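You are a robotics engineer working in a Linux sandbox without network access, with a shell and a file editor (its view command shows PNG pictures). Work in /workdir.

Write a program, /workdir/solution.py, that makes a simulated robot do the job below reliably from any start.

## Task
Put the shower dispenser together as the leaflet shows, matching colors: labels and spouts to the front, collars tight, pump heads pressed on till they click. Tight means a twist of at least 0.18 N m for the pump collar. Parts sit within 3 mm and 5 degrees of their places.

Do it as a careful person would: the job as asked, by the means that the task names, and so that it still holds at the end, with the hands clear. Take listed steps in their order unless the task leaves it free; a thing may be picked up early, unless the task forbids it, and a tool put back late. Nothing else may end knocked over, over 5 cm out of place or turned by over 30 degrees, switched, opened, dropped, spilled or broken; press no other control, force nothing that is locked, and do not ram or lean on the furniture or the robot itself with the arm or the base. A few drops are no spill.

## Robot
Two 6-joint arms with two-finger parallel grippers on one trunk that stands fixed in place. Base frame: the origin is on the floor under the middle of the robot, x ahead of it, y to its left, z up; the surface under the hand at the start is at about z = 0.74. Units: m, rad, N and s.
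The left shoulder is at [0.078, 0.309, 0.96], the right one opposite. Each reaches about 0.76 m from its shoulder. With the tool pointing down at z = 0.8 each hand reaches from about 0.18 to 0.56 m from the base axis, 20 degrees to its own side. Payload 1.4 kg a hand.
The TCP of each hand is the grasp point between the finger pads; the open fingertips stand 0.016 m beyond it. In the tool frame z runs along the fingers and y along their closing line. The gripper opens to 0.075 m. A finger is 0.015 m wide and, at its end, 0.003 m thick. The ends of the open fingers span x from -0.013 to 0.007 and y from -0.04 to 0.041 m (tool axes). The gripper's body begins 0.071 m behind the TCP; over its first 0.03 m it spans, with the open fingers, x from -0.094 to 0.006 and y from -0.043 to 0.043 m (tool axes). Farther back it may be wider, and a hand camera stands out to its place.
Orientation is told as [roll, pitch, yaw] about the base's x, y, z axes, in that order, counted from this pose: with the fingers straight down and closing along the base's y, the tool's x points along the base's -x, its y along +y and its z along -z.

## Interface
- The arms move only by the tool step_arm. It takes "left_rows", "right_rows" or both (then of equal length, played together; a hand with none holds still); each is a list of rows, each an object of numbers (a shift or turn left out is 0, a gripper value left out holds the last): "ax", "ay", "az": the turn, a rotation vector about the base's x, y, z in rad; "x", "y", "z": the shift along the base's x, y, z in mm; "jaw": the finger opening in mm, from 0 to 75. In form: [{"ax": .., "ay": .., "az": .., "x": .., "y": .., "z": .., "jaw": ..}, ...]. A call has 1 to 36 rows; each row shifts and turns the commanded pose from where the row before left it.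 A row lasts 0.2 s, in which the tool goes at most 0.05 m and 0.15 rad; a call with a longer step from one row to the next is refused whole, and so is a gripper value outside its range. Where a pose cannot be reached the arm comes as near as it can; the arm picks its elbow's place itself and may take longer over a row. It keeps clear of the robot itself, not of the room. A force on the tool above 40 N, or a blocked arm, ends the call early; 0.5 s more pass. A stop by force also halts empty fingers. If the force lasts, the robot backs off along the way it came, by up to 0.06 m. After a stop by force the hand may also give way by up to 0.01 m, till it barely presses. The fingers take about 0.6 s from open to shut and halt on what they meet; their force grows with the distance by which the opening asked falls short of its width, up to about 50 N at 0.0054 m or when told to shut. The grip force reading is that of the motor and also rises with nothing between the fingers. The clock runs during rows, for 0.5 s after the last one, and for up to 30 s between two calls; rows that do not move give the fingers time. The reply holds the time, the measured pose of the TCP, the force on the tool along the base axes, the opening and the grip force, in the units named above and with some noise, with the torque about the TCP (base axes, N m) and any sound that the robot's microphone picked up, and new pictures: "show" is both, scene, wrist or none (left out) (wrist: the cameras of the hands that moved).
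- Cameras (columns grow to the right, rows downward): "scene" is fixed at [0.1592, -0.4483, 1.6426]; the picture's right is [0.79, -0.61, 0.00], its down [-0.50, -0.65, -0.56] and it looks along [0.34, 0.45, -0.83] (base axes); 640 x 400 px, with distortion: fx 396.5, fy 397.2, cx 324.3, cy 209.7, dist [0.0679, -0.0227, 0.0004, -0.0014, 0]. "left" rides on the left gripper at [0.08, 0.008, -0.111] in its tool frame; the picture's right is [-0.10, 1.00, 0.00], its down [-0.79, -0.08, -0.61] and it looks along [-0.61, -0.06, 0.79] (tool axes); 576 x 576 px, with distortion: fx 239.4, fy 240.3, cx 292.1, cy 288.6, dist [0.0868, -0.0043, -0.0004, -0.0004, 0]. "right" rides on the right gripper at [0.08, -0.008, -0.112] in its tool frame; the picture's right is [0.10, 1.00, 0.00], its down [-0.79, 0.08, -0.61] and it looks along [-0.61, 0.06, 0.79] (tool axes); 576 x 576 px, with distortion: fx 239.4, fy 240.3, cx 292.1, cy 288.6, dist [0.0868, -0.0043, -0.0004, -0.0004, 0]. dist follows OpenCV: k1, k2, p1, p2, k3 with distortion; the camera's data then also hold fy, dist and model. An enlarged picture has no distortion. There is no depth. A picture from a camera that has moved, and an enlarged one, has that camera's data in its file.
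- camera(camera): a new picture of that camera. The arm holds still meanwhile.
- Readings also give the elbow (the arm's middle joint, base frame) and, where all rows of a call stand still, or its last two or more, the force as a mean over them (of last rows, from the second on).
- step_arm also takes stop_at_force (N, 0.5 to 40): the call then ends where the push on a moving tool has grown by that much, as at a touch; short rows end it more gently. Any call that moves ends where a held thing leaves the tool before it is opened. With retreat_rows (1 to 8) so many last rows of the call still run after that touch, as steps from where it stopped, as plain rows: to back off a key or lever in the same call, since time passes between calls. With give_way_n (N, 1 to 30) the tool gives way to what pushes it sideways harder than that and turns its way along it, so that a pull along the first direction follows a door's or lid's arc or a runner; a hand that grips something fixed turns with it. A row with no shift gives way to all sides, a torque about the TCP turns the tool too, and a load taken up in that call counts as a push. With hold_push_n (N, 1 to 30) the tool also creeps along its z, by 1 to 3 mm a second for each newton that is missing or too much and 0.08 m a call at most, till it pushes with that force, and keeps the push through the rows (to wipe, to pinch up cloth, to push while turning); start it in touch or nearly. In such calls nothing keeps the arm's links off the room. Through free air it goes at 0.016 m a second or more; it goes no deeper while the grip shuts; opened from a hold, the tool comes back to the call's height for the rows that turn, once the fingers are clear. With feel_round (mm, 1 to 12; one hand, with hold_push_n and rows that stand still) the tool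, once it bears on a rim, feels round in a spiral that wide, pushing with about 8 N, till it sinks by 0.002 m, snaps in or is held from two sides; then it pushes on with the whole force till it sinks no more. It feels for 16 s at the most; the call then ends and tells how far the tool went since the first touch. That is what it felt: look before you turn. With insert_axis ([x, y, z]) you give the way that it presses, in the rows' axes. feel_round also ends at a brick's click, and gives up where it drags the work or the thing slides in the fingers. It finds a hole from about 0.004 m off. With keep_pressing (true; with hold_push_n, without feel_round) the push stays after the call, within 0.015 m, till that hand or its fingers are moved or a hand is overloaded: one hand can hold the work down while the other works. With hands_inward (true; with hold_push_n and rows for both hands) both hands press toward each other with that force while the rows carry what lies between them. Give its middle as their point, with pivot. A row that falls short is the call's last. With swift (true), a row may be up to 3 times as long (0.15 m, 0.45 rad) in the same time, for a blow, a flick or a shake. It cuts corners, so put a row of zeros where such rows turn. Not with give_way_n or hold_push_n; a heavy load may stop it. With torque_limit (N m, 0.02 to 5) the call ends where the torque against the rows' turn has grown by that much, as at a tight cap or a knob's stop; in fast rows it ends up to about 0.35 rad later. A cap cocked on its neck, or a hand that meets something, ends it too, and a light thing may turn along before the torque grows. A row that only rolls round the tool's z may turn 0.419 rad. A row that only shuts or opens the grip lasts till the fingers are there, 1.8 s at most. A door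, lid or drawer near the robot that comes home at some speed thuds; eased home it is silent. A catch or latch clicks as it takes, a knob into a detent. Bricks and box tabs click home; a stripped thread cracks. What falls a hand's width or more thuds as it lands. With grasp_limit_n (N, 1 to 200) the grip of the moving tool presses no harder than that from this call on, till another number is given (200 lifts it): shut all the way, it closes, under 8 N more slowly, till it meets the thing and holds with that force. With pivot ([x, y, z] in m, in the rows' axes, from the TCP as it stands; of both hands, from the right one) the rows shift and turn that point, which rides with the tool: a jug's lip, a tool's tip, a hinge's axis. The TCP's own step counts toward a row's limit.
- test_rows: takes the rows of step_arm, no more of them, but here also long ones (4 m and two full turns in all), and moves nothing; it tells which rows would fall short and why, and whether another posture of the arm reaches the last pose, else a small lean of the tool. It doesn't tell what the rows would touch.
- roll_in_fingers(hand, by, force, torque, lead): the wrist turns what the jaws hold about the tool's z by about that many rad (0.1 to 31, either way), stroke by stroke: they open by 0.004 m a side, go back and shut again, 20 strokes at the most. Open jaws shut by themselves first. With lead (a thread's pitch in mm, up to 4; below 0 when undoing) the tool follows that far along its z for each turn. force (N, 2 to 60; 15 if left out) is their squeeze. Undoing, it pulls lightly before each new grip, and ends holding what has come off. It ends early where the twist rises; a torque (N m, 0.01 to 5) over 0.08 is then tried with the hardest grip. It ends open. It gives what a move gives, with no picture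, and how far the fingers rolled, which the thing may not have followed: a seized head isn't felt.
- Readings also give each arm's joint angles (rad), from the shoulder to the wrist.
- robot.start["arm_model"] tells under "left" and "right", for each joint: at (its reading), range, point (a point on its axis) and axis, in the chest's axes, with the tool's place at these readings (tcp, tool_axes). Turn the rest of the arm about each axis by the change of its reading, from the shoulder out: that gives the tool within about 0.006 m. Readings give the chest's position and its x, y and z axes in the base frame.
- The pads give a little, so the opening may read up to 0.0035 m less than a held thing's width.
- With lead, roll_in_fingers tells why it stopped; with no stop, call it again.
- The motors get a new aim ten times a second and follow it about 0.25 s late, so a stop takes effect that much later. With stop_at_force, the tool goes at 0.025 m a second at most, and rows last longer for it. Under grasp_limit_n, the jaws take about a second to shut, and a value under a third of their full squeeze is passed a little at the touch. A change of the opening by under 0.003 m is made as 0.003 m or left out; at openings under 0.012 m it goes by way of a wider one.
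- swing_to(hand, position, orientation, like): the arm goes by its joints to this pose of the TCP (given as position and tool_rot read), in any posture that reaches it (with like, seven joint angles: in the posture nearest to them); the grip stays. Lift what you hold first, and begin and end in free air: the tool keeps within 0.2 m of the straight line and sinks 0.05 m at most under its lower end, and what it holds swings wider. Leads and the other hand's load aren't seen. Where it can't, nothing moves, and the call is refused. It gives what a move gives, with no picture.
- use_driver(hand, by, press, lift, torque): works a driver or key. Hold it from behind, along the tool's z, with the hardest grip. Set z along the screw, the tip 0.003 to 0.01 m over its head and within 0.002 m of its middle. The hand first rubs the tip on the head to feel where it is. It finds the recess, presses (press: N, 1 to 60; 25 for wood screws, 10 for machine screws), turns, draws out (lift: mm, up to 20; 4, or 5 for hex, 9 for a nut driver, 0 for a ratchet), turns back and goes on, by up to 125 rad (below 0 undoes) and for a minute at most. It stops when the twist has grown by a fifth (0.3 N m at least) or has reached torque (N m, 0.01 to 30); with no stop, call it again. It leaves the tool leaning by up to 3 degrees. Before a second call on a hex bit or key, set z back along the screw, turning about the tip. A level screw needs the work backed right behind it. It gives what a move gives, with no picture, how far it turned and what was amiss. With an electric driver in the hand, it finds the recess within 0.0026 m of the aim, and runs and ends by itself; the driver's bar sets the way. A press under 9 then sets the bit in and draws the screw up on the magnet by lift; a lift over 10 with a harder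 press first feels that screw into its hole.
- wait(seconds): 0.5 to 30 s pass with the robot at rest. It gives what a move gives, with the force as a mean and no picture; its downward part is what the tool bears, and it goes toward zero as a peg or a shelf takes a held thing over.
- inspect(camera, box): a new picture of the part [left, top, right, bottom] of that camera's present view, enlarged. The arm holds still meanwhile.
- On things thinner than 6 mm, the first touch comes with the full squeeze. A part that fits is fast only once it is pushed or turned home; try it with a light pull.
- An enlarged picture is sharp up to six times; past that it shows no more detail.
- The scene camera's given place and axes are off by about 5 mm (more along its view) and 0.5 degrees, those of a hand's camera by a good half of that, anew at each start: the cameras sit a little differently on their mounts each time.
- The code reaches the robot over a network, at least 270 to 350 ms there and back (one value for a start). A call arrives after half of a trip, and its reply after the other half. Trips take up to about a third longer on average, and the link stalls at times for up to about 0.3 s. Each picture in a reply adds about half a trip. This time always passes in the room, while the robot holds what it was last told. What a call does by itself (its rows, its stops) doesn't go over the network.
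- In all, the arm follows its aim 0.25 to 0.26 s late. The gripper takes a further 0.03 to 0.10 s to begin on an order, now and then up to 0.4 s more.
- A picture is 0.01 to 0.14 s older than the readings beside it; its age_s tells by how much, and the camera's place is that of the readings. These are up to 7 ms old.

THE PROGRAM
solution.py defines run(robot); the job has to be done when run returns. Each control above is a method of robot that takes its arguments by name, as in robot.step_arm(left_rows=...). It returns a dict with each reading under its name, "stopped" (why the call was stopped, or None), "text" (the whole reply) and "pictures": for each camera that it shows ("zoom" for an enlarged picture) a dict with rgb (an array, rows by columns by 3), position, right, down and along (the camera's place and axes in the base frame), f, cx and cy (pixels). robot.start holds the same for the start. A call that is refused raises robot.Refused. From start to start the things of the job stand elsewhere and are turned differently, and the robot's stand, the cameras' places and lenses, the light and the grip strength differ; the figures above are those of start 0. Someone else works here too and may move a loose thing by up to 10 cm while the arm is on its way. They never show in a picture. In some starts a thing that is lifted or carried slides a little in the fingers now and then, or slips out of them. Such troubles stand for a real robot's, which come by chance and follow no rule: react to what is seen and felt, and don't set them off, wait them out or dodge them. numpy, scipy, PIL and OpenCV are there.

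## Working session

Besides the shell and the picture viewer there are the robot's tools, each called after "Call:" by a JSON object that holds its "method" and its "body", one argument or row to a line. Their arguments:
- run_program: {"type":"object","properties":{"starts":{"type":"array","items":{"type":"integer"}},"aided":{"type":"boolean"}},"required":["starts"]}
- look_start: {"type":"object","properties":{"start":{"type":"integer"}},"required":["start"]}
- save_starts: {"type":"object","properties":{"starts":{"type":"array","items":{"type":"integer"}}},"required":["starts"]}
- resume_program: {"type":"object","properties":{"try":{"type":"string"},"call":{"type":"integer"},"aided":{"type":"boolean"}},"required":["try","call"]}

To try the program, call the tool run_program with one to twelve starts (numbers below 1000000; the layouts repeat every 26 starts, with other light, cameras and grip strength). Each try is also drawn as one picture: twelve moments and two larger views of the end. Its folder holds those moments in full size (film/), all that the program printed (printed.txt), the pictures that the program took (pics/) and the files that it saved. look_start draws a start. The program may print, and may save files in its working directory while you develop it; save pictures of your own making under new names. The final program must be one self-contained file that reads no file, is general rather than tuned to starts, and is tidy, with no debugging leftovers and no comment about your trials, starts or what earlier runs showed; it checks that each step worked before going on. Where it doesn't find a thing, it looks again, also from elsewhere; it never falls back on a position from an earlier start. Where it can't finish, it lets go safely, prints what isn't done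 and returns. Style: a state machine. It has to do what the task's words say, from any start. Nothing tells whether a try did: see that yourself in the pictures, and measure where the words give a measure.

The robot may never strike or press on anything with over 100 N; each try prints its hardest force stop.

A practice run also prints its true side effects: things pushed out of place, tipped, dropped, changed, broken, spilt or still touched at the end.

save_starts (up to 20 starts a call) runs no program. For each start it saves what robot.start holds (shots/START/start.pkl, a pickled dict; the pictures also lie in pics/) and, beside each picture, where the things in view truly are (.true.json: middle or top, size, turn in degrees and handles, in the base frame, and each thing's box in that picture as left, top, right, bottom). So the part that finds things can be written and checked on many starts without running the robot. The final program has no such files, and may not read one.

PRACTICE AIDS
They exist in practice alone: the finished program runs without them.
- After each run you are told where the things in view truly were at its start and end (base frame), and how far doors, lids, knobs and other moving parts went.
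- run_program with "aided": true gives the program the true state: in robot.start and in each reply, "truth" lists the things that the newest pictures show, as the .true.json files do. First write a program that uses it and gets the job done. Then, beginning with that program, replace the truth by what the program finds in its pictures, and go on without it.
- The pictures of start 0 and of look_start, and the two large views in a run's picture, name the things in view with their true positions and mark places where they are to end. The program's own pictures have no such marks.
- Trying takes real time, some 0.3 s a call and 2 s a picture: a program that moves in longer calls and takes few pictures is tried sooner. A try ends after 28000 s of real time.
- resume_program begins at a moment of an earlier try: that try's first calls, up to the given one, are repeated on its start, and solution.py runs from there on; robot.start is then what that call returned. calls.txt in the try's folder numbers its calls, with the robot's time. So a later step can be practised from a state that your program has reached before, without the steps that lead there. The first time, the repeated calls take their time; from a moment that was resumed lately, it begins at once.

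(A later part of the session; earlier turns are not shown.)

```bash
cd /workdir; cat src/a_geometry.py src/b_shapes.py
```

```text
"""Puts the shower dispenser together.

The readings of the arms are some degrees off and their joints stick, so the program keeps one joint estimate of
the arms' errors and of all parts. Every picture corrects it by matching the parts' outlines. A state machine takes
the parts through the leaflet's steps and checks each of them before it goes on.

Units are m, rad and N; shapes are given in mm. A pose is a 4 x 4 matrix, a twist is (shift, turn).
"""
from dataclasses import dataclass, field
from functools import lru_cache

import cv2
import numpy as np
from scipy.spatial.transform import Rotation

MM = 1e-3
DEG = np.pi / 180
X, Y, Z = 0, 1, 2
TABLE, MAT = 0.740, 0.748


# ------------------------------------------------------------------------------------------------- rigid motions

def shift(x=0.0, y=0.0, z=0.0):
    """Translations; arrays give a stack of them."""
    T = np.tile(np.eye(4), np.broadcast(x, y, z).shape + (1, 1))
    T[..., X, 3], T[..., Y, 3], T[..., Z, 3] = x, y, z
    return T


def turn(axis, angle):
    """Rotations about a coordinate axis; an array gives a stack of them."""
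    T = np.tile(np.eye(4), np.shape(angle) + (1, 1))
    a, b = (axis + 1) % 3, (axis + 2) % 3
    T[..., a, a] = T[..., b, b] = np.cos(angle)
    T[..., b, a], T[..., a, b] = np.sin(angle), -np.sin(angle)
    return T


def pose(R, p):
    T = shift(*p)
    T[:3, :3] = R
    return T


def inverse(T):
    return np.linalg.inv(T)


def apply(T, points):
    return points @ np.swapaxes(T[..., :3, :3], -1, -2) + T[..., None, :3, 3]


def skew(v):
    return np.cross(np.eye(3), np.asarray(v)[..., None, :])


def rotvec(T):
    return Rotation.from_matrix(T[..., :3, :3]).as_rotvec()


def sweep(w):
    """Maps a twist's linear part to the shift that it gives while it turns by w."""
    a, W = max(np.linalg.norm(w), 1e-4), skew(w)
    return np.eye(3) + (1 - np.cos(a)) / a ** 2 * W + (a - np.sin(a)) / a ** 3 * W @ W


def motion(twist):
    return pose(Rotation.from_rotvec(twist[3:]).as_matrix(), sweep(twist[3:]) @ twist[:3])


def twist_of(T):
    w = rotvec(T)
    return np.r_[np.linalg.solve(sweep(w), T[:3, 3]), w]


def adjoint(T):
    R = T[:3, :3]
    return np.block([[R, skew(T[:3, 3]) @ R], [np.zeros((3, 3)), R]])


def length(v):
    return np.linalg.norm(v, axis=-1)


def unit(v):
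    return v / (length(v)[..., None] + 1e-30)


def ramp(value, zero, one):
    return np.clip((value - zero) / (one - zero), 0, 1)


def spread(shifts, turns):
    """Standard deviations of a twist, from mm and degrees."""
    return np.r_[np.ones(3) * shifts * MM, np.ones(3) * turns * DEG]


# ---------------------------------------------------------------------------------------------------- kinematics

SIDES = {'left': 1.0, 'right': -1.0}
DOWN = turn(Y, np.pi)
UPPER_ARM, FOREARM, WRIST = 0.264, np.array([0.245, 0.0, 0.06]), 0.074
TCP = np.array([0.044, 0.0, 0.1663])
ELBOW_BEND = np.arctan2(FOREARM[Z], FOREARM[X])
AXES = (Z, Y, Y, Y, X, Z)
LINKS = (np.eye(4), shift(x=0.02), shift(z=UPPER_ARM) @ turn(Y, -np.pi / 2), shift(*FOREARM) @ turn(Y, -np.pi / 2),
         shift(z=-WRIST), np.eye(4))
LOWEST = np.array([-1.9, -1.536, ELBOW_BEND + 0.2, -1.536, -1.536, -2.059])
HIGHEST = np.array([1.9, 2.059, 2.8, 1.536, 1.536, 2.059])


def chain(base, q):
    """The frames of the six joints and of the tool, for joint angles of shape (..., 6)."""
    frames = [base]
    for k, (link, axis) in enumerate(zip(LINKS, AXES)):
        frames.append(frames[-1] @ link @ turn(axis, q[..., k]))
    return np.stack(frames[1:] + [frames[-1] @ DOWN @ shift(*TCP)], -3)


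def joint_twists(frames):
    """The twist that each joint gives the tool, as the columns of a matrix."""
    axes = frames[np.arange(6), :3, AXES]
    return np.c_[np.cross(frames[:6, :3, 3], axes), axes].T


def joints_for(base, tool):
    """Joint angles for tool poses. Out of reach the elbow's angle goes on falling, beyond its limit."""
    T = inverse(base) @ tool
    wrist = T[..., :3, 3] - T[..., :3, :3] @ TCP
    yaw = np.arctan2(wrist[..., Y], wrist[..., X])
    M = turn(Z, -yaw) @ T @ DOWN
    pitch = np.arctan2(M[..., X, Z], M[..., Z, Z])
    out = np.hypot(wrist[..., X], wrist[..., Y]) - LINKS[1][X, 3] + WRIST * np.sin(pitch)
    up = wrist[..., Z] + WRIST * np.cos(pitch)
    fore = length(FOREARM)
    cosine = (out ** 2 + up ** 2 - UPPER_ARM ** 2 - fore ** 2) / (2 * UPPER_ARM * fore)
    bend = np.arccos(np.clip(cosine, -1, 1)) - np.maximum(cosine - 1, 0)
    shoulder = np.arctan2(out, up) - np.arctan2(fore * np.sin(bend), UPPER_ARM + fore * np.cos(bend))
    elbow = bend + ELBOW_BEND
    return np.stack([yaw, shoulder, elbow, pitch + np.pi - shoulder - elbow, -np.arcsin(np.clip(M[..., Y, Z], -1, 1)),
                     np.arctan2(M[..., Y, X], M[..., Y, Y])], -1)


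def leaning(heading, lean):
    """The tool's orientation with a level closing line, leaning from straight down towards the heading."""
    return turn(Z, heading) @ turn(Y, -np.asarray(lean)) @ DOWN


# -------------------------------------------------------------------------------------------------------- shapes

def ring(x0, x1, y0, y1, z, r=0.0, steps=4):
    """The counter-clockwise outline of a level rectangle with corners of radius r."""
    a = np.linspace(0, np.pi / 2, steps if r else 1) + np.arange(4)[:, None] * np.pi / 2
    x = np.array([[x1 - r], [x0 + r], [x0 + r], [x1 - r]]) + r * np.cos(a)
    y = np.array([[y1 - r], [y1 - r], [y0 + r], [y0 + r]]) + r * np.sin(a)
    return np.c_[x.ravel(), y.ravel(), np.full(a.size, z)]


def centred(x, y, z, r=0.0):
    return ring(-x, x, -y, y, z, r)


def lathe(*profile, y=0.0, steps=28):
    a = np.arange(steps) * 2 * np.pi / steps
    return [np.c_[max(r, 0.01) * np.cos(a), y + max(r, 0.01) * np.sin(a), np.full(steps, z)] for r, z in profile]


def closed(*rings):
    first, last = (0.999 * r.mean(0) + 0.001 * r for r in (rings[0], rings[-1]))
    return [first, *rings, last]


def block(x0, x1, y0, y1, z0, z1, r=0.0):
    return closed(ring(x0, x1, y0, y1, z0, r), ring(x0, x1, y0, y1, z1, r))


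class Shape:
    """A surface made of lofts, each a list of equally long rings. Solids give edges and take up room, details
    give only edges, and fillers only hide what is behind them."""

    def __init__(self, solids, details=(), fillers=()):
        ends, normals, triangles = [], [], []
        for k, loft in enumerate([*solids, *details, *fillers]):
            V = np.array(loft, float) * MM
            W = np.roll(V, -1, 1)
            N = unit(np.cross(W[1:] - V[:-1], V[1:] - W[:-1]))
            triangles += [np.stack([V[:-1], W[:-1], W[1:]], 2), np.stack([V[:-1], W[1:], V[1:]], 2)]
            if k < len(solids) + len(details):
                ends += [np.stack([V[1:-1], W[1:-1]], 2), np.stack([V[:-1], V[1:]], 2)]
                normals += [np.stack([N[:-1], N[1:]], 2), np.stack([np.roll(N, 1, 1), N], 2)]
        self.ends = np.vstack([e.reshape(-1, 2, 3) for e in ends])
        self.normals = np.vstack([n.reshape(-1, 2, 3) for n in normals])
        self.sharp = (self.normals[:, 0] * self.normals[:, 1]).sum(1) < 0.5
        t = np.vstack([t.reshape(-1, 3, 3) for t in triangles])
        self.triangles = t[length(np.cross(t[:, 1] - t[:, 0], t[:, 2] - t[:, 0])) > 2e-7]
        self.pieces = [np.vstack(loft) * MM for loft in solids]
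        low, high = (np.array([f(piece, 0) for piece in self.pieces]) for f in (np.min, np.max))
        self.middles, self.halves = (low + high) / 2, (high - low) / 2
        diagonal = np.array([np.abs(p - m)[:, :2].sum(1).max() for p, m in zip(self.pieces, self.middles)])
        self.corners = np.minimum((self.halves[:, :2].sum(1) - diagonal) / (2 - 2 ** 0.5), self.halves[:, :2].min(1))
        self.centre = (low.min(0) + high.max(0)) / 2
        self.radius = length(np.vstack(self.pieces) - self.centre).max()
        grids = [np.meshgrid(*[np.linspace(a, b, int((b - a) / 0.03) + 2) for a, b in zip(*box)])
                 for box in zip(low, high)]
        self.points = np.vstack([np.stack(g, -1).reshape(-1, 3) for g in grids])

    def distance(self, points):
        """How far points of the shape's frame are from its solids; negative inside."""
        d = np.abs(points[..., None, :] - self.middles) - self.halves
        x, y = d[..., X] + self.corners, d[..., Y] + self.corners
        side = np.hypot(np.maximum(x, 0), np.maximum(y, 0)) + np.minimum(np.maximum(x, y), 0) - self.corners
        return (np.hypot(np.maximum(side, 0), np.maximum(d[..., Z], 0))
                + np.minimum(np.maximum(side, d[..., Z]), 0)).min(-1)


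PITCH, SOCKET_X, FLOOR, BLOCK_TOP = 68.0, 25.5, 8.0, 36.0
SHOULDER, NECK_TOP, FLANGE, STEM_TOP = 106.3, 129.0, 108.0, 144.0
SOCKETS = (-PITCH, 0.0, PITCH)


def holder_shape():
    half, top = 26.7, BLOCK_TOP
    solids = [[centred(61.5, 106, 0, 4), centred(62.5, 107, 0, 4), centred(62.5, 107, FLOOR, 4)],
              [ring(-12.5, 61.5, -104, 104, FLOOR, 4), ring(-11.5, 62.5, -107, 107, FLOOR, 4),
               ring(-11.5, 62.5, -107, 107, top, 4), ring(-10.5, 61.5, -106, 106, top, 4)],
              block(-62.5, -55.2, -107, 107, FLOOR, 13), block(-55.2, -11.5, 97.3, 107, FLOOR, 13.7),
              block(-55.2, -11.5, -107, -97.3, FLOOR, 13.7)]
    sockets = [[ring(SOCKET_X - h, SOCKET_X + h, y - h, y + h, z, 2)
                for h, z in ((half + 1, top), (half, top), (half, FLOOR), (half - 1, FLOOR))] for y in SOCKETS]
    walls = [(-106, -PITCH - 27.2), (27.2 - PITCH, -27.2), (27.2, PITCH - 27.2), (PITCH + 27.2, 106)]
    fillers = [block(-61.5, 61.5, -106, 106, 0, FLOOR - 0.1), block(-10.5, SOCKET_X - 27.2, -106, 106, 1, top - 0.1),
               block(SOCKET_X + 27.2, 61.5, -106, 106, 1, top - 0.1)]
    return Shape(solids, sockets, fillers + [block(-10.5, 61.5, a, b, 1, top - 0.1) for a, b in walls])


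def bottle_shape():
    body = closed(*[centred(h, h, z, r) for h, z, r in ((24.5, 0, 3.3), (25.6, 0.4, 4), (26, 1.5, 4.3), (26, 103, 4.3),
                                                        (25.2, 105.3, 4), (23.5, SHOULDER, 3.3))])
    neck = lathe((12, SHOULDER), (12, 118), (12.4, 119.5), (12.4, 127), (11.4, NECK_TOP), (8.4, NECK_TOP), (8.4, 107))
    return Shape([body, neck])


def pump_shape():
    return Shape([lathe((0, 0), (1.3, 0), (2.5, 2.5), (2.5, 68), steps=12),
                  lathe((2.5, 68), (7.1, 78), (7.1, FLANGE)),
                  lathe((7.1, FLANGE), (11.5, FLANGE), (11.5, 111), (7, 111)),
                  lathe((7, 111), (7, 125), (6, 126), (4, 126)),
                  lathe((4, 126), (4, 142.8), (3, STEM_TOP), (0, STEM_TOP), steps=20)])


def head_shape():
    body = lathe((0, 0), (11, 0), (11, 12), (12.5, 13.5), (12.5, 21.5), (12.05, 22.55), (11, 23), (0, 23))
    spout = closed(*[ring(-4, 4, 15.5, 22.5, x, 1.5)[:, [2, 0, 1]] for x in (-45.5, -11)])
    return Shape([body, spout])


def trough_shape():
    return Shape([closed(centred(18.5, 93.5, 0, 4), centred(18.8, 93.8, 13.5, 4), centred(20.5, 95.5, 13.5, 5),
                         centred(20.5, 95.5, 15, 5), centred(18.5, 93.5, 15, 4), centred(18, 93, 2, 3.5))])


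def yoke_shape():
    plate = [centred(21, 99, 0), centred(22, 100, 0), centred(22, 100, 6), centred(21, 99, 6)]
    holes = [lathe((14.6, 6), (13.6, 6), (13.6, 0), (14.6, 0), y=y) for y in SOCKETS]
    bars = [(-99.5, -PITCH - 14), (14 - PITCH, -14), (14, PITCH - 14), (PITCH + 14, 99.5)]
    fillers = [block(-21.5, 21.5, a, b, 0.1, 5.9) for a, b in bars]
    return Shape([plate], holes, fillers + [block(a, a + 7.5, -99.5, 99.5, 0.1, 5.9) for a in (-21.5, 14)])


def rack_shape():
    return Shape([block(-20, 20, -90, 90, 111, 119), block(-20, 20, 80, 90, 0, 111), block(-20, 20, -90, -80, 0, 111)])


def collar_shape():
    return Shape([lathe((12.6, 15), (12.6, 0), (15.5, 0), (15.5, 18), (7.5, 18), (7.5, 15), (12.6, 15))])


@lru_cache(maxsize=64)
def hand_shape(jaw):
    """The fingers at an opening in mm, and the gripper's body, in the tool's frame."""
    h = jaw / 2
    cuts = ((-60, -90, 6.5, 3, 33), (-30, -46.8, 6.5, 2.3, 15.8), (-9.9, -27.6, 6.5, 0.7, 7.7), (13, -8, 8.7, 0, 1.9),
            (16, -3.2, 6.2, 0, 2))
    shape = Shape([closed(*[ring(a, b, h + inner, h + outer, z) for z, a, b, inner, outer in cuts]),
                   closed(*[ring(a, b, -h - outer, -h - inner, z) for z, a, b, inner, outer in cuts])],
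                  fillers=[block(-94, 8, -38 - h, 38 + h, -100, -57), block(-75, -13, -31, 31, -200, -100)])
    shape.sharp[:] = False
    return shape


FINGER_BALLS = np.array([(x, y, z, r) for xs, y, z, r in (
    ((3.5, -2), 1, 13.5, 2.5), ((3.5, -5, -12), 2, 4, 3), ((2.5, -10, -22), 4, -8, 4), ((0, -16, -32), 7, -22, 6.5),
    ((-3, -25, -48), 11, -38, 10), ((-9, -33, -56, -78), 17, -58, 16)) for x in xs]) * MM
BODY_BALLS = np.array([(x, y, -82, 17) for x in (-9, -44, -79) for y in (-28, 0, 28)] + [
    (-44, 0, -110, 33), (-44, 0, -140, 33), (-44, 0, -166, 45), (20, 2, -118, 7), (55, 5, -120, 7),
    (88, 8.5, -122.5, 17)]) * MM
TIPS, FINGERS = 16, 2 * len(FINGER_BALLS)


def hand_balls(jaw, side):
    """Balls (x, y, z, radius) that fill a hand, from the fingertips back."""
    finger = FINGER_BALLS + [0, jaw / 2, 0, 0]
    return np.vstack([np.stack([finger, finger * [1, -1, 1, 1]], 1).reshape(-1, 4), BODY_BALLS * [1, side, 1, 1]])
```

```bash
cd /workdir; cat src/c_vision.py src/d_belief.py
```

```text
# -------------------------------------------------------------------------------------------------------- vision

HUES = {'teal': (172, 20, 0.20, 0.34), 'purple': (275, 24, 0.18, 0.32), 'orange': (23, 10, 0.45, 0.62),
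        'wood': (32, 15, 0.24, 0.38)}
COLOURS = ('teal', 'purple', 'orange')


def sample(image, uv):
    places = uv.reshape(len(uv), -1, 2).astype(np.float32)
    values = cv2.remap(image, places, None, cv2.INTER_LINEAR, borderMode=cv2.BORDER_REPLICATE)
    return values.reshape(uv.shape[:-1] + image.shape[2:])


class Lens:
    def __init__(self, raw):
        self.f = np.array([raw['f'], raw.get('fy') or raw['f']], float)
        self.c = np.array([raw['cx'], raw['cy']], float) - 0.5
        self.dist = None if raw.get('dist') is None else np.array(raw['dist'], float)
        self.size = np.array(raw['rgb'].shape[1::-1])

    def project(self, points):
        xy = points[..., :2] / np.maximum(points[..., 2:], 1e-3)
        if self.dist is not None:
            k1, k2, p1, p2, k3 = self.dist
            x, y = xy[..., 0], xy[..., 1]
            r2 = np.minimum(x * x + y * y, 3.0)
            xy = xy * (1 + r2 * (k1 + r2 * (k2 + r2 * k3)))[..., None] + np.stack(
                [2 * p1 * x * y + p2 * (r2 + 2 * x * x), p1 * (r2 + 2 * y * y) + 2 * p2 * x * y], -1)
        return xy * self.f + self.c

    def inside(self, uv, border=0):
        return ((uv >= border) & (uv <= self.size - 1 - border)).all(-1)


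class Picture(Lens):
    def __init__(self, raw, camera):
        super().__init__(raw)
        self.camera = camera
        u, _, vt = np.linalg.svd(np.c_[raw['right'], raw['down'], raw['along']])
        self.read = pose(u @ vt, raw['position'])
        self.rgb = cv2.GaussianBlur(raw['rgb'].astype(np.float32), (0, 0), 0.7)
        self.hsv = cv2.cvtColor(cv2.GaussianBlur(self.rgb, (0, 0), 0.8), cv2.COLOR_RGB2HSV)
        self.maps = {}

    def likeness(self, tint):
        """How well each pixel goes with a tint, from 0 to 1."""
        if tint not in self.maps:
            hue, saturation, value = cv2.split(self.hsv)
            if tint in HUES:
                middle, width, pale, full = HUES[tint]
                like = ramp(np.abs(hue - middle), width + 6, width) * ramp(saturation, pale, full) * ramp(value, 8, 20)
            else:
                like = ramp(saturation * value / (value + 25), 0.4, 0.25)
                like *= ramp(value, 190, 130) if tint == 'black' else ramp(value, 25, 55)
            self.maps[tint] = like.astype(np.float32)
        return self.maps[tint]

    def contrast(self, tint):
        """A map in which a thing of this tint stands higher than what is round it."""
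        if tint in HUES:
            return self.likeness(tint)
        sign = -0.6 if tint == 'black' else 1.0
        return sign * np.log(self.hsv[..., 2] + 10) + 0.6 * self.likeness(tint)


def hidden(points, triangles):
    """Which points lie behind any of the triangles, all in the camera's frame."""
    out = np.zeros(len(points), bool)
    if not len(points):
        return out
    flat, seen = triangles[..., :2] / np.maximum(triangles[..., 2:], 1e-3), points[:, :2] / points[:, 2:]
    depth = triangles[..., Z]
    overlap = ((flat.max(1) >= seen.min(0)) & (flat.min(1) <= seen.max(0))).all(1)
    t = triangles[(depth.max(1) > 0.005) & (depth.min(1) < points[:, Z].max()) & (overlap | (depth.min(1) < 0.005))]
    normals = np.cross(t[:, 1] - t[:, 0], t[:, 2] - t[:, 0])
    level = (normals * t[:, 0]).sum(1)
    t, normals, level = t[level < 0], normals[level < 0], level[level < 0]
    sides = np.cross(t, np.roll(t, -1, 1))
    i, j = np.nonzero((points @ sides[:, 0].T <= 0) & (points @ sides[:, 1].T <= 0) & (points @ sides[:, 2].T <= 0))
    share = level[j] / np.minimum((points[i] * normals[j]).sum(1), -1e-20)
    out[i[(1 - share) * length(points[i]) > 0.0008]] = True
    return out


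def outline(picture, shape, T, blockers, most=330):
    """Points of the shape's frame along its visible edges, the edges' outward normals in the picture, and which of
    the points lie on its silhouette. T is the shape's pose in the camera's frame."""
    A, B = apply(T, shape.ends[:, 0]), apply(T, shape.ends[:, 1])
    N = shape.normals @ T[:3, :3].T
    facing = (N * (A + B)[:, None]).sum(2) < 0
    rim = facing[:, 0] != facing[:, 1]
    edge = np.nonzero((rim | (shape.sharp & facing[:, 0])) & (np.minimum(A[:, Z], B[:, Z]) > 0.02))[0]
    span = length(picture.project(B[edge]) - picture.project(A[edge])) + 1e-9
    total = np.r_[0, np.cumsum(span)]
    places = np.arange(1.0, total[-1], max(2.5, total[-1] / 4000))
    k = np.searchsorted(total, places) - 1
    edge, t = edge[k], (places - total[k]) / span[k]
    t = (t * A[edge, Z] / (t * A[edge, Z] + (1 - t) * B[edge, Z]))[:, None]
    P = A[edge] + (B[edge] - A[edge]) * t
    keep = np.nonzero(picture.inside(picture.project(P), 4))[0]
    keep = keep[::1 + len(keep) // (2 * most)]
    keep = keep[~hidden(P[keep], np.vstack([apply(T, shape.triangles), blockers]))]
    edge, P = edge[keep], P[keep]
    uv = picture.project(P)
    normal = unit(picture.project(P + (B[edge] - A[edge]) * 1e-3) - uv)[:, ::-1] * [1, -1]
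    normal *= np.where(((picture.project(P + 1e-4 * N[edge].sum(1)) - uv) * normal).sum(1) < 0, -1, 1)[:, None]
    return apply(inverse(T), P), normal, rim[edge]


def edges_near(picture, tint, uv, normal, rim, reach):
    """For each point, the offsets along its normal of the edges that could be the thing's, and their worth."""
    steps = np.arange(-reach - 3, reach + 4)
    along = normal[:, ::-1] * [-1, 1]
    grid = (uv[:, None, None] + normal[:, None, None] * steps[:, None, None]
            + along[:, None, None] * np.array([-2.0, -1.0, 0.0, 1.0, 2.0])[:, None])
    patch = sample(picture.rgb, grid)
    colour = patch.mean(2)
    slope = length(colour[:, 2:] - colour[:, :-2])
    before, here, after = slope[:, 1:-3], slope[:, 2:-2], slope[:, 3:-1]
    log = np.log(patch + 10)
    across = ((log[:, 4:-2] - log[:, 2:-4]).mean(2) ** 2).sum(2) / 4
    skewed = ((log[:, 3:-3, 3:] - log[:, 3:-3, :2]).mean(2) ** 2).sum(2) / 9
    worth = ((here >= before) & (here > after)) * across / (across + 3 * skewed + 0.035 ** 2)
    like = sample(picture.likeness(tint), grid[:, :, 2])
    inner, outer = like[:, :-6], like[:, 6:]
    if tint in HUES:
        worth *= np.where(rim[:, None], 0.1 + inner * (0.9 - 0.25 * outer), 0.1 + 0.7 * np.maximum(inner, outer))
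    else:
        worth *= 0.25 + 0.75 * inner
    if tint == 'black':
        worth *= np.where(rim[:, None] & (colour[:, 5:-1] < colour[:, 1:-5]).all(2), 0.4, 1.0)
    offsets = steps[3:-3] + np.clip(0.5 * (before - after) / np.minimum(before - 2 * here + after, -1e-9), -0.5, 0.5)
    best = np.argsort(-worth, 1)[:, :6 if reach > 8 else 3]
    return np.take_along_axis(offsets, best, 1), np.take_along_axis(worth, best, 1)


@dataclass
class Match:
    """What a picture says of a pose T: the cost of a twist d from it is d' info d / 2 - pull' d. Support is the share
    of the outline that was found."""
    T: np.ndarray
    info: np.ndarray = None
    pull: np.ndarray = None
    support: float = 0.0
    points: int = 0


def register(picture, shape, tint, T, cov, blockers):
    """Matches a shape's edges to the picture, from many guesses drawn round T with the covariance cov."""
    root = np.linalg.cholesky(cov + 1e-12 * np.eye(6))
    random = np.random.default_rng(0)
    z, scatter = np.zeros(6), np.eye(6)
    for guesses in (70, 12, 1):
        here = T @ motion(root @ z)
        points, normal, rim = outline(picture, shape, here, blockers)
        if len(points) < 12:
            return Match(T)
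        P = apply(here, points)
        uv = picture.project(P)
        gain = np.stack([((picture.project(P + 1e-5 * a) - uv) * normal).sum(1) for a in here[:3, :3].T], 1) / 1e-5
        J = np.c_[gain, np.cross(points, gain)]
        A = J @ root
        doubt = np.percentile(np.sqrt(((A @ scatter) * A).sum(1)), 80)
        blur = picture.f[0] / np.median(P[:, Z]) * 0.2 * MM
        fine = max(0.9, blur)
        offsets, worth = edges_near(picture, tint, uv, normal, rim, int(min(2.8 * doubt + 2 * fine + 1, 70)))
        offsets += (A @ z)[:, None]
        share = min(1.0, 25 / len(points))
        trials = z + random.standard_normal((guesses, 6)) @ np.linalg.cholesky(scatter).T
        trials[0] = z
        for width in np.geomspace(max(fine, 0.45 * doubt), fine, 7):
            near = worth * np.exp(-0.5 * ((offsets - (trials @ A.T)[..., None]) / width) ** 2)
            total = near.sum(2) + 1e-12
            target = (near * offsets).sum(2) / total
            weight = total / (total + 0.2) * share / (0.12 + blur ** 2 + 0.25 * (width - fine) ** 2)
            H = (A.T * weight[:, None]) @ A + np.eye(6)
            trials = np.linalg.solve(H, ((weight * target) @ A)[..., None])[..., 0]
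        support = near.max(2).mean(1)
        k = np.argmax(support - 0.006 * (trials ** 2).sum(1))
        match = Match(here, (J.T * weight[k]) @ J, (weight[k] * (target[k] - A @ z)) @ J, support[k], len(points))
        z = trials[k]
        scatter = np.linalg.inv(np.eye(6) + (H[k] - np.eye(6)) * (0.004 if guesses > 12 else 0.1))
    return match


def bright_spots(picture, view, contrast, height, size, count):
    """Places at a height over the table where the map shows a spot of about this size. View is the inverse of the
    camera's pose."""
    step = 0.004
    x, y = np.meshgrid(np.arange(0.15, 0.86, step), np.arange(-0.62, 0.66, step), indexing='ij')
    places = np.stack([x, y, np.full(x.shape, height)], -1)
    P = apply(view, places)
    uv = picture.project(P)
    seen = (picture.inside(uv) & (P[..., Z] > 0.05)).astype(np.float32)
    values = sample(contrast, uv) * seen
    narrow, wide = (cv2.GaussianBlur(values, (0, 0), s / step) / (cv2.GaussianBlur(seen, (0, 0), s / step) + 1e-6)
                    for s in (0.3 * size, 0.9 * size))
    spot = (narrow - wide) * seen
    peak = (spot > 0.05) & (spot == cv2.dilate(spot, np.ones((7, 7), np.uint8)))
    return places[peak][np.argsort(-spot[peak])[:count]]


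def overlay(picture, view, contrast, shape, poses, play):
    """Slides the silhouettes of a shape at poses of one place over the map, up to play metres. Gives for each how
    well it stands out where it does so best, and the pose that has it there."""
    centre = apply(poses, shape.centre[None]).mean((0, 1))
    C = apply(view, centre[None])[0]
    ground = np.stack([picture.project(C + 1e-3 * view[:3, a]) - picture.project(C) for a in (X, Y)], 1) / 1e-3
    scale = np.linalg.norm(ground, 2)
    cell, rim = scale * (shape.radius + play) / 45, min(0.3 * shape.radius, 0.009) * scale
    half, slack = 52, int(play * scale / cell)
    offsets = np.stack(np.meshgrid(*[np.arange(-half, half + 1)] * 2), -1)
    uv = picture.project(C) + offsets * cell
    patch = sample(contrast, uv)
    patch[~picture.inside(uv)] = np.median(patch)
    band = cv2.getStructuringElement(cv2.MORPH_ELLIPSE, (2 * max(1, round(rim / cell)) + 1,) * 2)
    found = []
    for T in poses:
        mask = np.zeros((2 * (half - slack) + 1,) * 2, np.uint8)
        for piece in shape.pieces:
            corners = (picture.project(apply(view @ T, piece)) - picture.project(C)) / cell + half - slack
            cv2.fillConvexPoly(mask, cv2.convexHull(np.int32(np.clip(corners, -999, 999) * 16)), 1, shift=4)
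        border = cv2.dilate(mask, band) - mask
        template = np.float32(mask / max(mask.sum(), 1) - border / max(border.sum(), 1))
        _, score, _, place = cv2.minMaxLoc(cv2.matchTemplate(patch, template, cv2.TM_CCORR))
        found.append((score, shift(*np.linalg.lstsq(ground, (np.array(place) - slack) * cell, rcond=0.05)[0]) @ T))
    return found


# ------------------------------------------------------------------------------------------------- the estimate

class Belief:
    """A Kalman filter over the small errors of everything that is estimated, six numbers for each."""

    def __init__(self):
        self.cov = np.zeros((0, 0))
        self.members = []

    def add(self, member, sigma):
        self.cov = np.pad(self.cov, (0, 6))
        self.cov[-6:, -6:] = np.diag(sigma ** 2)
        self.members.append(member)
        return slice(len(self.cov) - 6, len(self.cov))

    def relative(self, a, b):
        """The pose of frame b in frame a, and how the errors twist it."""
        return inverse(a.pose) @ b.pose, adjoint(inverse(b.pose)) @ (b.jacobian() - a.jacobian())

    def learn(self, a, b, T, info, pull=0.0):
        """Takes in a measurement of the pose of frame b in frame a."""
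        x = np.zeros(len(self.cov))
        for _ in range(3):
            now, J = self.relative(a, b)
            gain = self.cov @ J.T @ np.linalg.inv(np.eye(6) + info @ J @ self.cov @ J.T)
            step = gain @ (pull - info @ (twist_of(inverse(T) @ now) - J @ x)) - x
            x += step
            for member in self.members:
                member.correct(step[member.slot])
        self.cov -= gain @ (info @ J @ self.cov)
        self.cov = (self.cov + self.cov.T) / 2


class JointErrors:
    def __init__(self, belief, sigma):
        self.belief, self.sigma, self.value = belief, sigma, np.zeros(6)
        self.slot = belief.add(self, sigma)

    def correct(self, step):
        self.value += step

    def fade(self, kept):
        """Keeps only this share of what is known of each error."""
        cov = self.belief.cov
        self.value *= kept
        cov[self.slot] *= kept[:, None]
        cov[:, self.slot] *= kept
        cov[self.slot, self.slot] += np.diag(self.sigma ** 2 * (1 - kept ** 2))


class Room:
    """The frame that all others hang on."""
    pose = np.eye(4)

    @staticmethod
    def jacobian():
        return 0.0


class Frame:
    """An estimated pose that rides on a parent frame."""

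    def __init__(self, belief, parent, local, sigma):
        self.belief, self.parent, self.local = belief, parent, local
        self.slot = belief.add(self, sigma)

    @property
    def pose(self):
        return self.parent.pose @ self.local

    def jacobian(self):
        J = np.zeros((6, len(self.belief.cov)))
        J[:, self.slot] = adjoint(self.pose)
        return J + self.parent.jacobian()

    def correct(self, step):
        self.local = self.local @ motion(step)

    def cov_along(self, axes, sigma, about=(0, 0, 0)):
        """The covariance of a twist whose deviations are given along other axes, about a point of this frame."""
        A = adjoint(pose(self.pose[:3, :3].T @ axes[:3, :3], about))
        return (A * sigma ** 2) @ A.T

    def loosen(self, sigma, axes=Room.pose, about=(0, 0, 0)):
        self.belief.cov[self.slot, self.slot] += self.cov_along(axes, sigma, about)

    def restart(self, parent, T, sigma, about=(0, 0, 0)):
        """Forgets what was known, and takes the frame to be at the pose T."""
        self.parent, self.local = parent, inverse(parent.pose) @ T
        self.belief.cov[self.slot] = self.belief.cov[:, self.slot] = 0
        self.loosen(sigma, about=about)

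    def hang_on(self, parent):
        """Lets the frame ride on another parent from now on, with all that is known of it."""
        self.local, J = self.belief.relative(parent, self)
        self.parent = parent
        cov = self.belief.cov
        cov[self.slot] = J @ cov
        cov[:, self.slot] = cov @ J.T

    def rename(self, change):
        """Turns the frame within its thing, by one of the thing's symmetries."""
        A, cov = adjoint(inverse(change)), self.belief.cov
        self.local = self.local @ change
        cov[self.slot] = A @ cov[self.slot]
        cov[:, self.slot] = cov[:, self.slot] @ A.T
```

```bash
cd /workdir; cat src/e_arm.py src/f_parts.py src/g_world.py
```

```text
# ------------------------------------------------------------------------------------------------------ the arms

STIFFNESS = np.array([80.0, 80.0, 80.0, 10.0, 10.0, 10.0])
PLAY = np.array([0.17, 0.0, 0.0, 0.17, 0.17, 0.17]) * DEG
HAND_WEIGHT, HAND_CENTRE = np.array([0.0, 0.0, -8.0]), np.array([-0.035, 0.0, -0.11])
OPEN = 75 * MM


class Arm:
    """One arm. Its angles q are those of the links; the commands lead them by what friction takes."""

    def __init__(self, belief, name, start):
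        self.name, self.side = name, SIDES[name]
        self.mount = shift(0.06, 0.3 * self.side, 0.96)
        self.base = Frame(belief, Room, self.mount, spread(8, 0.6))
        self.offset = JointErrors(belief, np.array([0.8, 0.8, 0.8, 2.6, 2.2, 2.6]) * DEG)
        self.wander = JointErrors(belief, np.array([0.08, 0.12, 0.1, 0.15, 0.15, 0.15]) * DEG)
        self.lead = np.array([[-0.47, -0.85, -0.85, -0.7, -0.65, -0.6], [0.47, 0.8, 0.5, 0.9, 0.75, 0.7]]) * DEG
        self.command = self.link = joints_for(self.mount, self.read_pose(start))
        self.jaw = self.width = start[name + '_gripper_width']
        self.held = None
        self.lens = Lens(start['pictures'][name])
        self.eye = inverse(self.read_pose(start)) @ Picture(start['pictures'][name], None).read
        self.camera = Frame(belief, self, self.eye, spread(3.2, 0.25))
        self.solved = (None, None)

    def read_pose(self, reply):
        R = Rotation.from_euler('xyz', reply[self.name + '_tool_rot']).as_matrix()
        return pose(R, reply[self.name + '_position']) @ DOWN

    @property
    def errors(self):
        return self.offset.value + self.wander.value

    @property
    def q(self):
        return self.link + self.errors

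    @property
    def frames(self):
        key = self.q.tobytes() + self.base.local.tobytes()
        if key != self.solved[0]:
            self.solved = key, chain(self.base.pose, self.q)
        return self.solved[1]

    @property
    def pose(self):
        return self.frames[-1]

    def jacobian(self):
        J = self.base.jacobian()
        J[:, self.offset.slot] = J[:, self.wander.slot] = joint_twists(self.frames)
        return J

    def joints(self, tools):
        return joints_for(self.base.pose, tools)

    def tools(self, q):
        return chain(self.base.pose, q)[..., -1, :, :]

    def margin(self, q):
        """How far the joints are from their nearest limit, both as they are and as they are read."""
        slack = np.abs(self.offset.value) / 2
        middle = q - self.offset.value / 2
        return (np.minimum(middle - LOWEST, HIGHEST - middle) - slack).min(-1)

    def balls(self, q, jaw):
        """Balls that fill the hand and the forearm, for joint angles of shape (..., 6)."""
        frames = chain(self.base.pose, q)
        hand = hand_balls(jaw, self.side)
        elbow, wrist = frames[..., 2, None, :3, 3], frames[..., 3, None, :3, 3]
        forearm = wrist + (elbow - wrist) * np.array([[0.0], [0.25], [0.5], [0.75]])
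        return np.concatenate([apply(frames[..., -1, :, :], hand[:, :3]), forearm], -2), np.r_[hand[:, 3], [0.05] * 4]

    def take_reading(self, tool, moved=False):
        """Works out where the links are from where the motors are, with the play between them."""
        read = joints_for(self.mount, tool)
        frames = chain(self.mount, read)
        weight = np.r_[HAND_WEIGHT, np.cross(apply(frames[-1], HAND_CENTRE[None])[0], HAND_WEIGHT)]
        load = weight @ joint_twists(frames) / STIFFNESS - (self.command - read)
        link = np.where(np.abs(load) > 0.1 * DEG, read + PLAY * np.sign(load),
                        np.clip(self.link, read - PLAY, read + PLAY))
        gone = np.abs(link - self.link)
        self.wander.fade(np.exp(-gone.max() / 0.5 - np.minimum(gone / DEG, 0.15) - (0.02 if moved else 0.003)))
        self.link = link

    def commands(self, path, force=None):
        """The commands that take the links along a path of angles, and press with a force (a twist's dual) there."""
        out, lead = [], self.command - self.link
        for step, q in zip(np.diff(path, axis=0), path[1:]):
            fresh = np.where(step > 0, self.lead[1], self.lead[0]) * (0.8 + 0.2 * ramp(np.abs(step), 0, DEG))
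            lead = np.where(np.abs(step) > 0.04 * DEG, fresh, np.clip(lead, *(0.6 * self.lead)))
            out.append(q - self.errors + lead)
        return np.array(out)

    def give_under(self, force, point):
        """By how much the commands must lead for the tool to press with a force at a point."""
        return np.r_[force, np.cross(point, force)] @ joint_twists(self.frames) / STIFFNESS

    def learn_friction(self, path):
        """After a free move: notes by how much the joints that went far stay behind their commands."""
        last = path[-1] - path[max(len(path) - 4, 0)]
        steady = (np.abs(last) > 0.8 * DEG) & (last * (path[-1] - path[-2]) > 0)
        for j in np.nonzero(steady)[0]:
            row = int(last[j] > 0)
            self.lead[row, j] += 0.2 * np.clip(self.command[j] - self.link[j] - self.lead[row, j], -DEG, DEG)


# ----------------------------------------------------------------------------------------------------- the parts

PAD = 6 * MM
ALL_ROUND = np.arange(0, 360, 10)


def grips(point, headings, leans, width):
    """Tool poses in a part's frame that have the pads at a point, each with the width that they close on."""
    heading, lean = (a.ravel() * DEG for a in np.meshgrid(headings, leans))
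    return shift(*np.array(point) * MM) @ leaning(heading, lean) @ shift(z=-PAD), np.full(len(lean), width * MM)


@dataclass
class Rest:
    """A way to lie on the table: the pose at yaw 0, the yaws to try in a search and how well the pose then holds."""
    pose: np.ndarray
    yaws: np.ndarray
    sigma: np.ndarray


def standing(yaws=(0,), height=0.0, sigma=(0.4, 0.25)):
    return Rest(shift(z=height * MM), np.array(yaws) * DEG, spread([6, 6, sigma[0]], [sigma[1], sigma[1], 8]))


def lying(height, tilt=90, sigma=(6, 6)):
    return Rest(shift(z=height * MM) @ turn(Y, tilt * DEG), np.arange(0, 360, 15) * DEG,
                spread([8, 8, sigma[0]], [sigma[1], sigma[1], 8]))


@dataclass
class Kind:
    """A kind of part. Size is that of the spot that it makes in a picture, yaws are those at which it may be put in
    its place, and entry is how far above its place it can first touch."""
    shape: Shape
    size: float
    rests: list
    holds: list = field(default_factory=list)
    yaws: tuple = (0,)
    entry: float = 0.0

    def __post_init__(self):
        if self.holds:
            self.grips, self.widths = (np.concatenate(column) for column in zip(*self.holds))


UPRIGHT, ANY_LEAN = np.arange(-12, 80, 6), np.arange(-135, 180, 7.5)
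HOLDER = Kind(holder_shape(), 0.12, [standing(range(-40, 41, 8), sigma=(0.2, 0.05))])
RACK = Kind(rack_shape(), 0.07, [standing(range(-24, 25, 8), sigma=(0.2, 0.05))])
TROUGH = Kind(trough_shape(), 0.06, [standing(range(0, 180, 6))],
              [grips((x, 0, 18.5), (90, 270), UPRIGHT, 2) for x in (-19.5, 19.5)], (0, 180), 6 * MM)
BOTTLE = Kind(bottle_shape(), 0.07, [standing(range(0, 90, 10), sigma=(4, 3)), lying(22, sigma=(8, 8)), lying(14, 72)],
              [grips((0, 0, 123), ALL_ROUND, ANY_LEAN, 24)]
              + [grips((0, 0, z), (0, 90, 180, 270), ANY_LEAN, 52) for z in (25, 55, 85)], entry=28 * MM)
YOKE = Kind(yoke_shape(), 0.06, [standing(range(0, 180, 6), 12, (3, 0.4))],
            [grips((0, 0, 9), (90, 270), UPRIGHT, 44)], (0, 180), 23 * MM)
PUMP = Kind(pump_shape(), 0.025, [lying(2.5, 85, (3, 2))], [grips((0, 0, 126), ALL_ROUND, UPRIGHT, 14),
                                                            grips((0, 0, 93), ALL_ROUND, ANY_LEAN, 14)],
            range(0, 360, 20), 108 * MM)
COLLAR = Kind(collar_shape(), 0.03, [standing()], [grips((0, 0, 15), ALL_ROUND, UPRIGHT, 31)], range(0, 360, 20),
              38 * MM)
HEAD = Kind(head_shape(), 0.028, [standing(range(0, 360, 15))],
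            [grips((0, 0, 19), [h for h in ALL_ROUND if abs(np.cos(h * DEG)) > 0.6], UPRIGHT, 25)], entry=12 * MM)


class Thing(Frame):
    def __init__(self, belief, name, kind, tint):
        super().__init__(belief, Room, np.eye(4), spread(1, 1))
        self.name, self.kind, self.shape, self.tint = name, kind, kind.shape, tint
        self.known = self.placed = False
        self.label = np.zeros(4)

    @property
    def centre(self):
        return apply(self.pose, self.shape.centre[None])[0]

    @property
    def tilt(self):
        return np.arccos(np.clip(self.pose[Z, Z], -1, 1))


# ----------------------------------------------------------------------------------------------------- the world

BOARD_IN_RACK = shift(-0.11, 0.26)
BOARD_HALF, TABLE_AREA = np.array([0.16, 0.39]), np.array([[-0.21, -0.52], [0.36, 0.56]])
LEAFLET = shift(0.18, 0.01) @ turn(Y, 24 * DEG), Shape([block(0, 80, -215, 215, 0, 290)])
TRAY = shift(0.25, 0.39), Shape([block(0, 330, -100, 100, -8, 12)])
PLATFORM = np.eye(4), Shape([block(-300, 150, -420, 420, 500, 950)])
MATCHED, FOUND = 0.36, 0.45


class World:
    """What is known of the arms and the things, and how pictures add to it."""

    def __init__(self, start):
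        self.belief = belief = Belief()
        self.arms = [Arm(belief, name, start) for name in SIDES]
        self.holder, self.rack = Thing(belief, 'holder', HOLDER, 'wood'), Thing(belief, 'rack', RACK, 'wood')
        self.trough, self.yoke = Thing(belief, 'trough', TROUGH, 'white'), Thing(belief, 'yoke', YOKE, 'wood')
        self.bottles = [Thing(belief, colour + ' bottle', BOTTLE, colour) for colour in COLOURS]
        self.heads = [Thing(belief, colour + ' head', HEAD, colour) for colour in COLOURS]
        self.pumps = [Thing(belief, f'pump {k}', PUMP, 'white') for k in (1, 2, 3)]
        self.collars = [Thing(belief, f'collar {k}', COLLAR, 'black') for k in (1, 2, 3)]
        self.things = [self.holder, self.rack, *self.bottles, self.yoke, self.trough, *self.pumps, *self.collars,
                       *self.heads]

    @property
    def board(self):
        return self.rack.pose @ BOARD_IN_RACK

    def other(self, arm):
        return self.arms[arm is self.arms[0]]

    def known(self, *but):
        return [thing for thing in self.things if thing.known and thing not in but]

    def ground(self, points, border=0.0):
        """The height of the mat or the table under points."""
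        if not self.rack.known:
            return np.full(points.shape[:-1], MAT)
        on_board = (np.abs(apply(inverse(self.board), points)[..., :2]) < BOARD_HALF + border).all(-1)
        return np.where(on_board, MAT, TABLE)

    def on_table(self, points):
        if not self.rack.known:
            return np.ones(len(points), bool)
        xy = apply(inverse(self.board), points)[:, :2]
        return ((xy > TABLE_AREA[0]) & (xy < TABLE_AREA[1])).all(1)

    def blockers(self, camera, but=None):
        """The triangles, in a camera's frame, of all that may hide a thing."""
        view = inverse(camera.pose)
        bodies = [(thing.pose, thing.shape) for thing in self.known(but)]
        bodies += [(arm.pose, hand_shape(round(arm.width / MM))) for arm in self.arms]
        return np.vstack([apply(view @ T, shape.triangles) for T, shape in bodies])

    def match(self, picture, thing, T=None, cov=0.0):
        """Matches a thing's outline where it is thought to be, or else at the pose T."""
        seen, J = self.belief.relative(picture.camera, thing)
        if T is not None:
            seen, J = inverse(picture.camera.pose) @ T, adjoint(inverse(T)) @ picture.camera.jacobian()
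        return register(picture, thing.shape, thing.tint, seen, J @ self.belief.cov @ J.T + cov,
                        self.blockers(picture.camera, thing))

    def accept(self, picture, thing, match):
        self.belief.learn(picture.camera, thing, match.T, match.info, match.pull)
        if thing.kind is BOTTLE and not thing.placed:
            self.read_label(picture, thing)

    def watch(self, picture, thing):
        """Corrects the estimate by a thing in a picture. Tells whether it is there, or None if that can't be seen."""
        match = self.match(picture, thing)
        if match.points < 20:
            return None
        if match.support > MATCHED:
            self.accept(picture, thing, match)
        return bool(match.support > MATCHED)

    def check_mount(self, picture, arm):
        """Finds from the fingers' outline where the camera sits on its hand."""
        T, J = self.belief.relative(arm.camera, arm)
        shape = hand_shape(round(arm.width / MM))
        match = register(picture, shape, 'black', T, J @ self.belief.cov @ J.T, np.zeros((0, 3, 3)))
        if match.support > MATCHED:
            self.belief.learn(arm.camera, arm, match.T, 0.3 * match.info, 0.3 * match.pull)

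    def guesses(self, picture, thing):
        """Poses on the table at which the picture may show a thing, the likeliest first."""
        view, contrast, kind = inverse(picture.camera.pose), picture.contrast(thing.tint), thing.kind
        found = []
        for rest in kind.rests:
            centre = apply(rest.pose, kind.shape.centre[None])[0]
            spots = bright_spots(picture, view, contrast, MAT + centre[Z], kind.size, 40)
            spots = spots[self.on_table(spots)]
            for other in self.known(thing):
                spots = spots[other.shape.distance(apply(inverse(other.pose), spots)) > 0.006]
            for spot in spots[:7 if kind is COLLAR else 4]:
                poses = (shift(*spot[:2], self.ground(spot[None], 0.01)[0]) @ turn(Z, rest.yaws)
                         @ shift(*-centre[:2]) @ rest.pose)
                fits = overlay(picture, view, contrast, kind.shape, poses, 0.008 + 0.5 * kind.shape.radius)
                found += [(score, T, rest) for score, T in sorted(fits, key=lambda fit: -fit[0])[:2]]
        found.sort(key=lambda guess: -guess[0])
        return [guess for guess in found if guess[0] > max(0.2, 0.6 * found[0][0])]

    def search(self, pictures, thing):
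        """Looks for a thing anywhere on the table. Tells whether it was found."""
        guesses = [(*guess, picture) for picture in pictures for guess in self.guesses(picture, thing)]
        best = None
        for score, T, rest, picture in sorted(guesses, key=lambda guess: -guess[0])[:6]:
            A = adjoint(pose(T[:3, :3].T, thing.shape.centre))
            match = self.match(picture, thing, T, (A * rest.sigma ** 2) @ A.T)
            centre = apply(picture.camera.pose @ match.T, thing.shape.centre[None])
            free = all(o.shape.distance(apply(inverse(o.pose), centre))[0] > 0.004 for o in self.known(thing))
            merit = match.support + 0.5 * min(score, 0.8) + 0.1 * np.log(min(match.points + 1, 150))
            if free and match.points >= 20 and match.support > FOUND and (best is None or merit > best[0]):
                best = merit, T, rest, picture, match
        if best is None:
            return False
        _, T, rest, picture, match = best
        thing.restart(Room, T, rest.sigma * [5, 5, 1, 1, 1, 2], thing.shape.centre)
        thing.known, thing.label = True, np.zeros(4)
        self.accept(picture, thing, match)
        return True

    def read_label(self, picture, bottle):
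        """Gathers which face of a bottle has the label, and turns the bottle's frame to have it at -x."""
        T = inverse(picture.camera.pose) @ bottle.pose
        label = [(-26, y, z) for y in (-14, 0, 14) for z in (50, 60, 70, 80, 89)]
        bare = [(-26, y, z) for y in (-14, 0, 14) for z in (12, 22, 33, 99)]
        blockers = self.blockers(picture.camera, bottle)
        for k in range(4):
            face = T @ turn(Z, k * np.pi / 2)
            P = apply(face, np.array(label + bare) * MM)
            uv = picture.project(P)
            seen = picture.inside(uv) & (unit(P) @ face[:3, X] > 0.2) & ~hidden(P, blockers)
            like = sample(picture.likeness(bottle.tint), uv[:, None])[:, 0]
            on, off = like[:len(label)][seen[:len(label)]], like[len(label):][seen[len(label):]]
            if len(on) >= 5 and len(off) >= 3 and off.mean() > 0.6:
                bottle.label[k] += np.clip(5 * (off.mean() - on.mean() - 0.4), -1, 1)
        k = int(np.argmax(bottle.label))
        bottle.rename(turn(Z, k * np.pi / 2))
        bottle.label = np.roll(bottle.label, -k)
```

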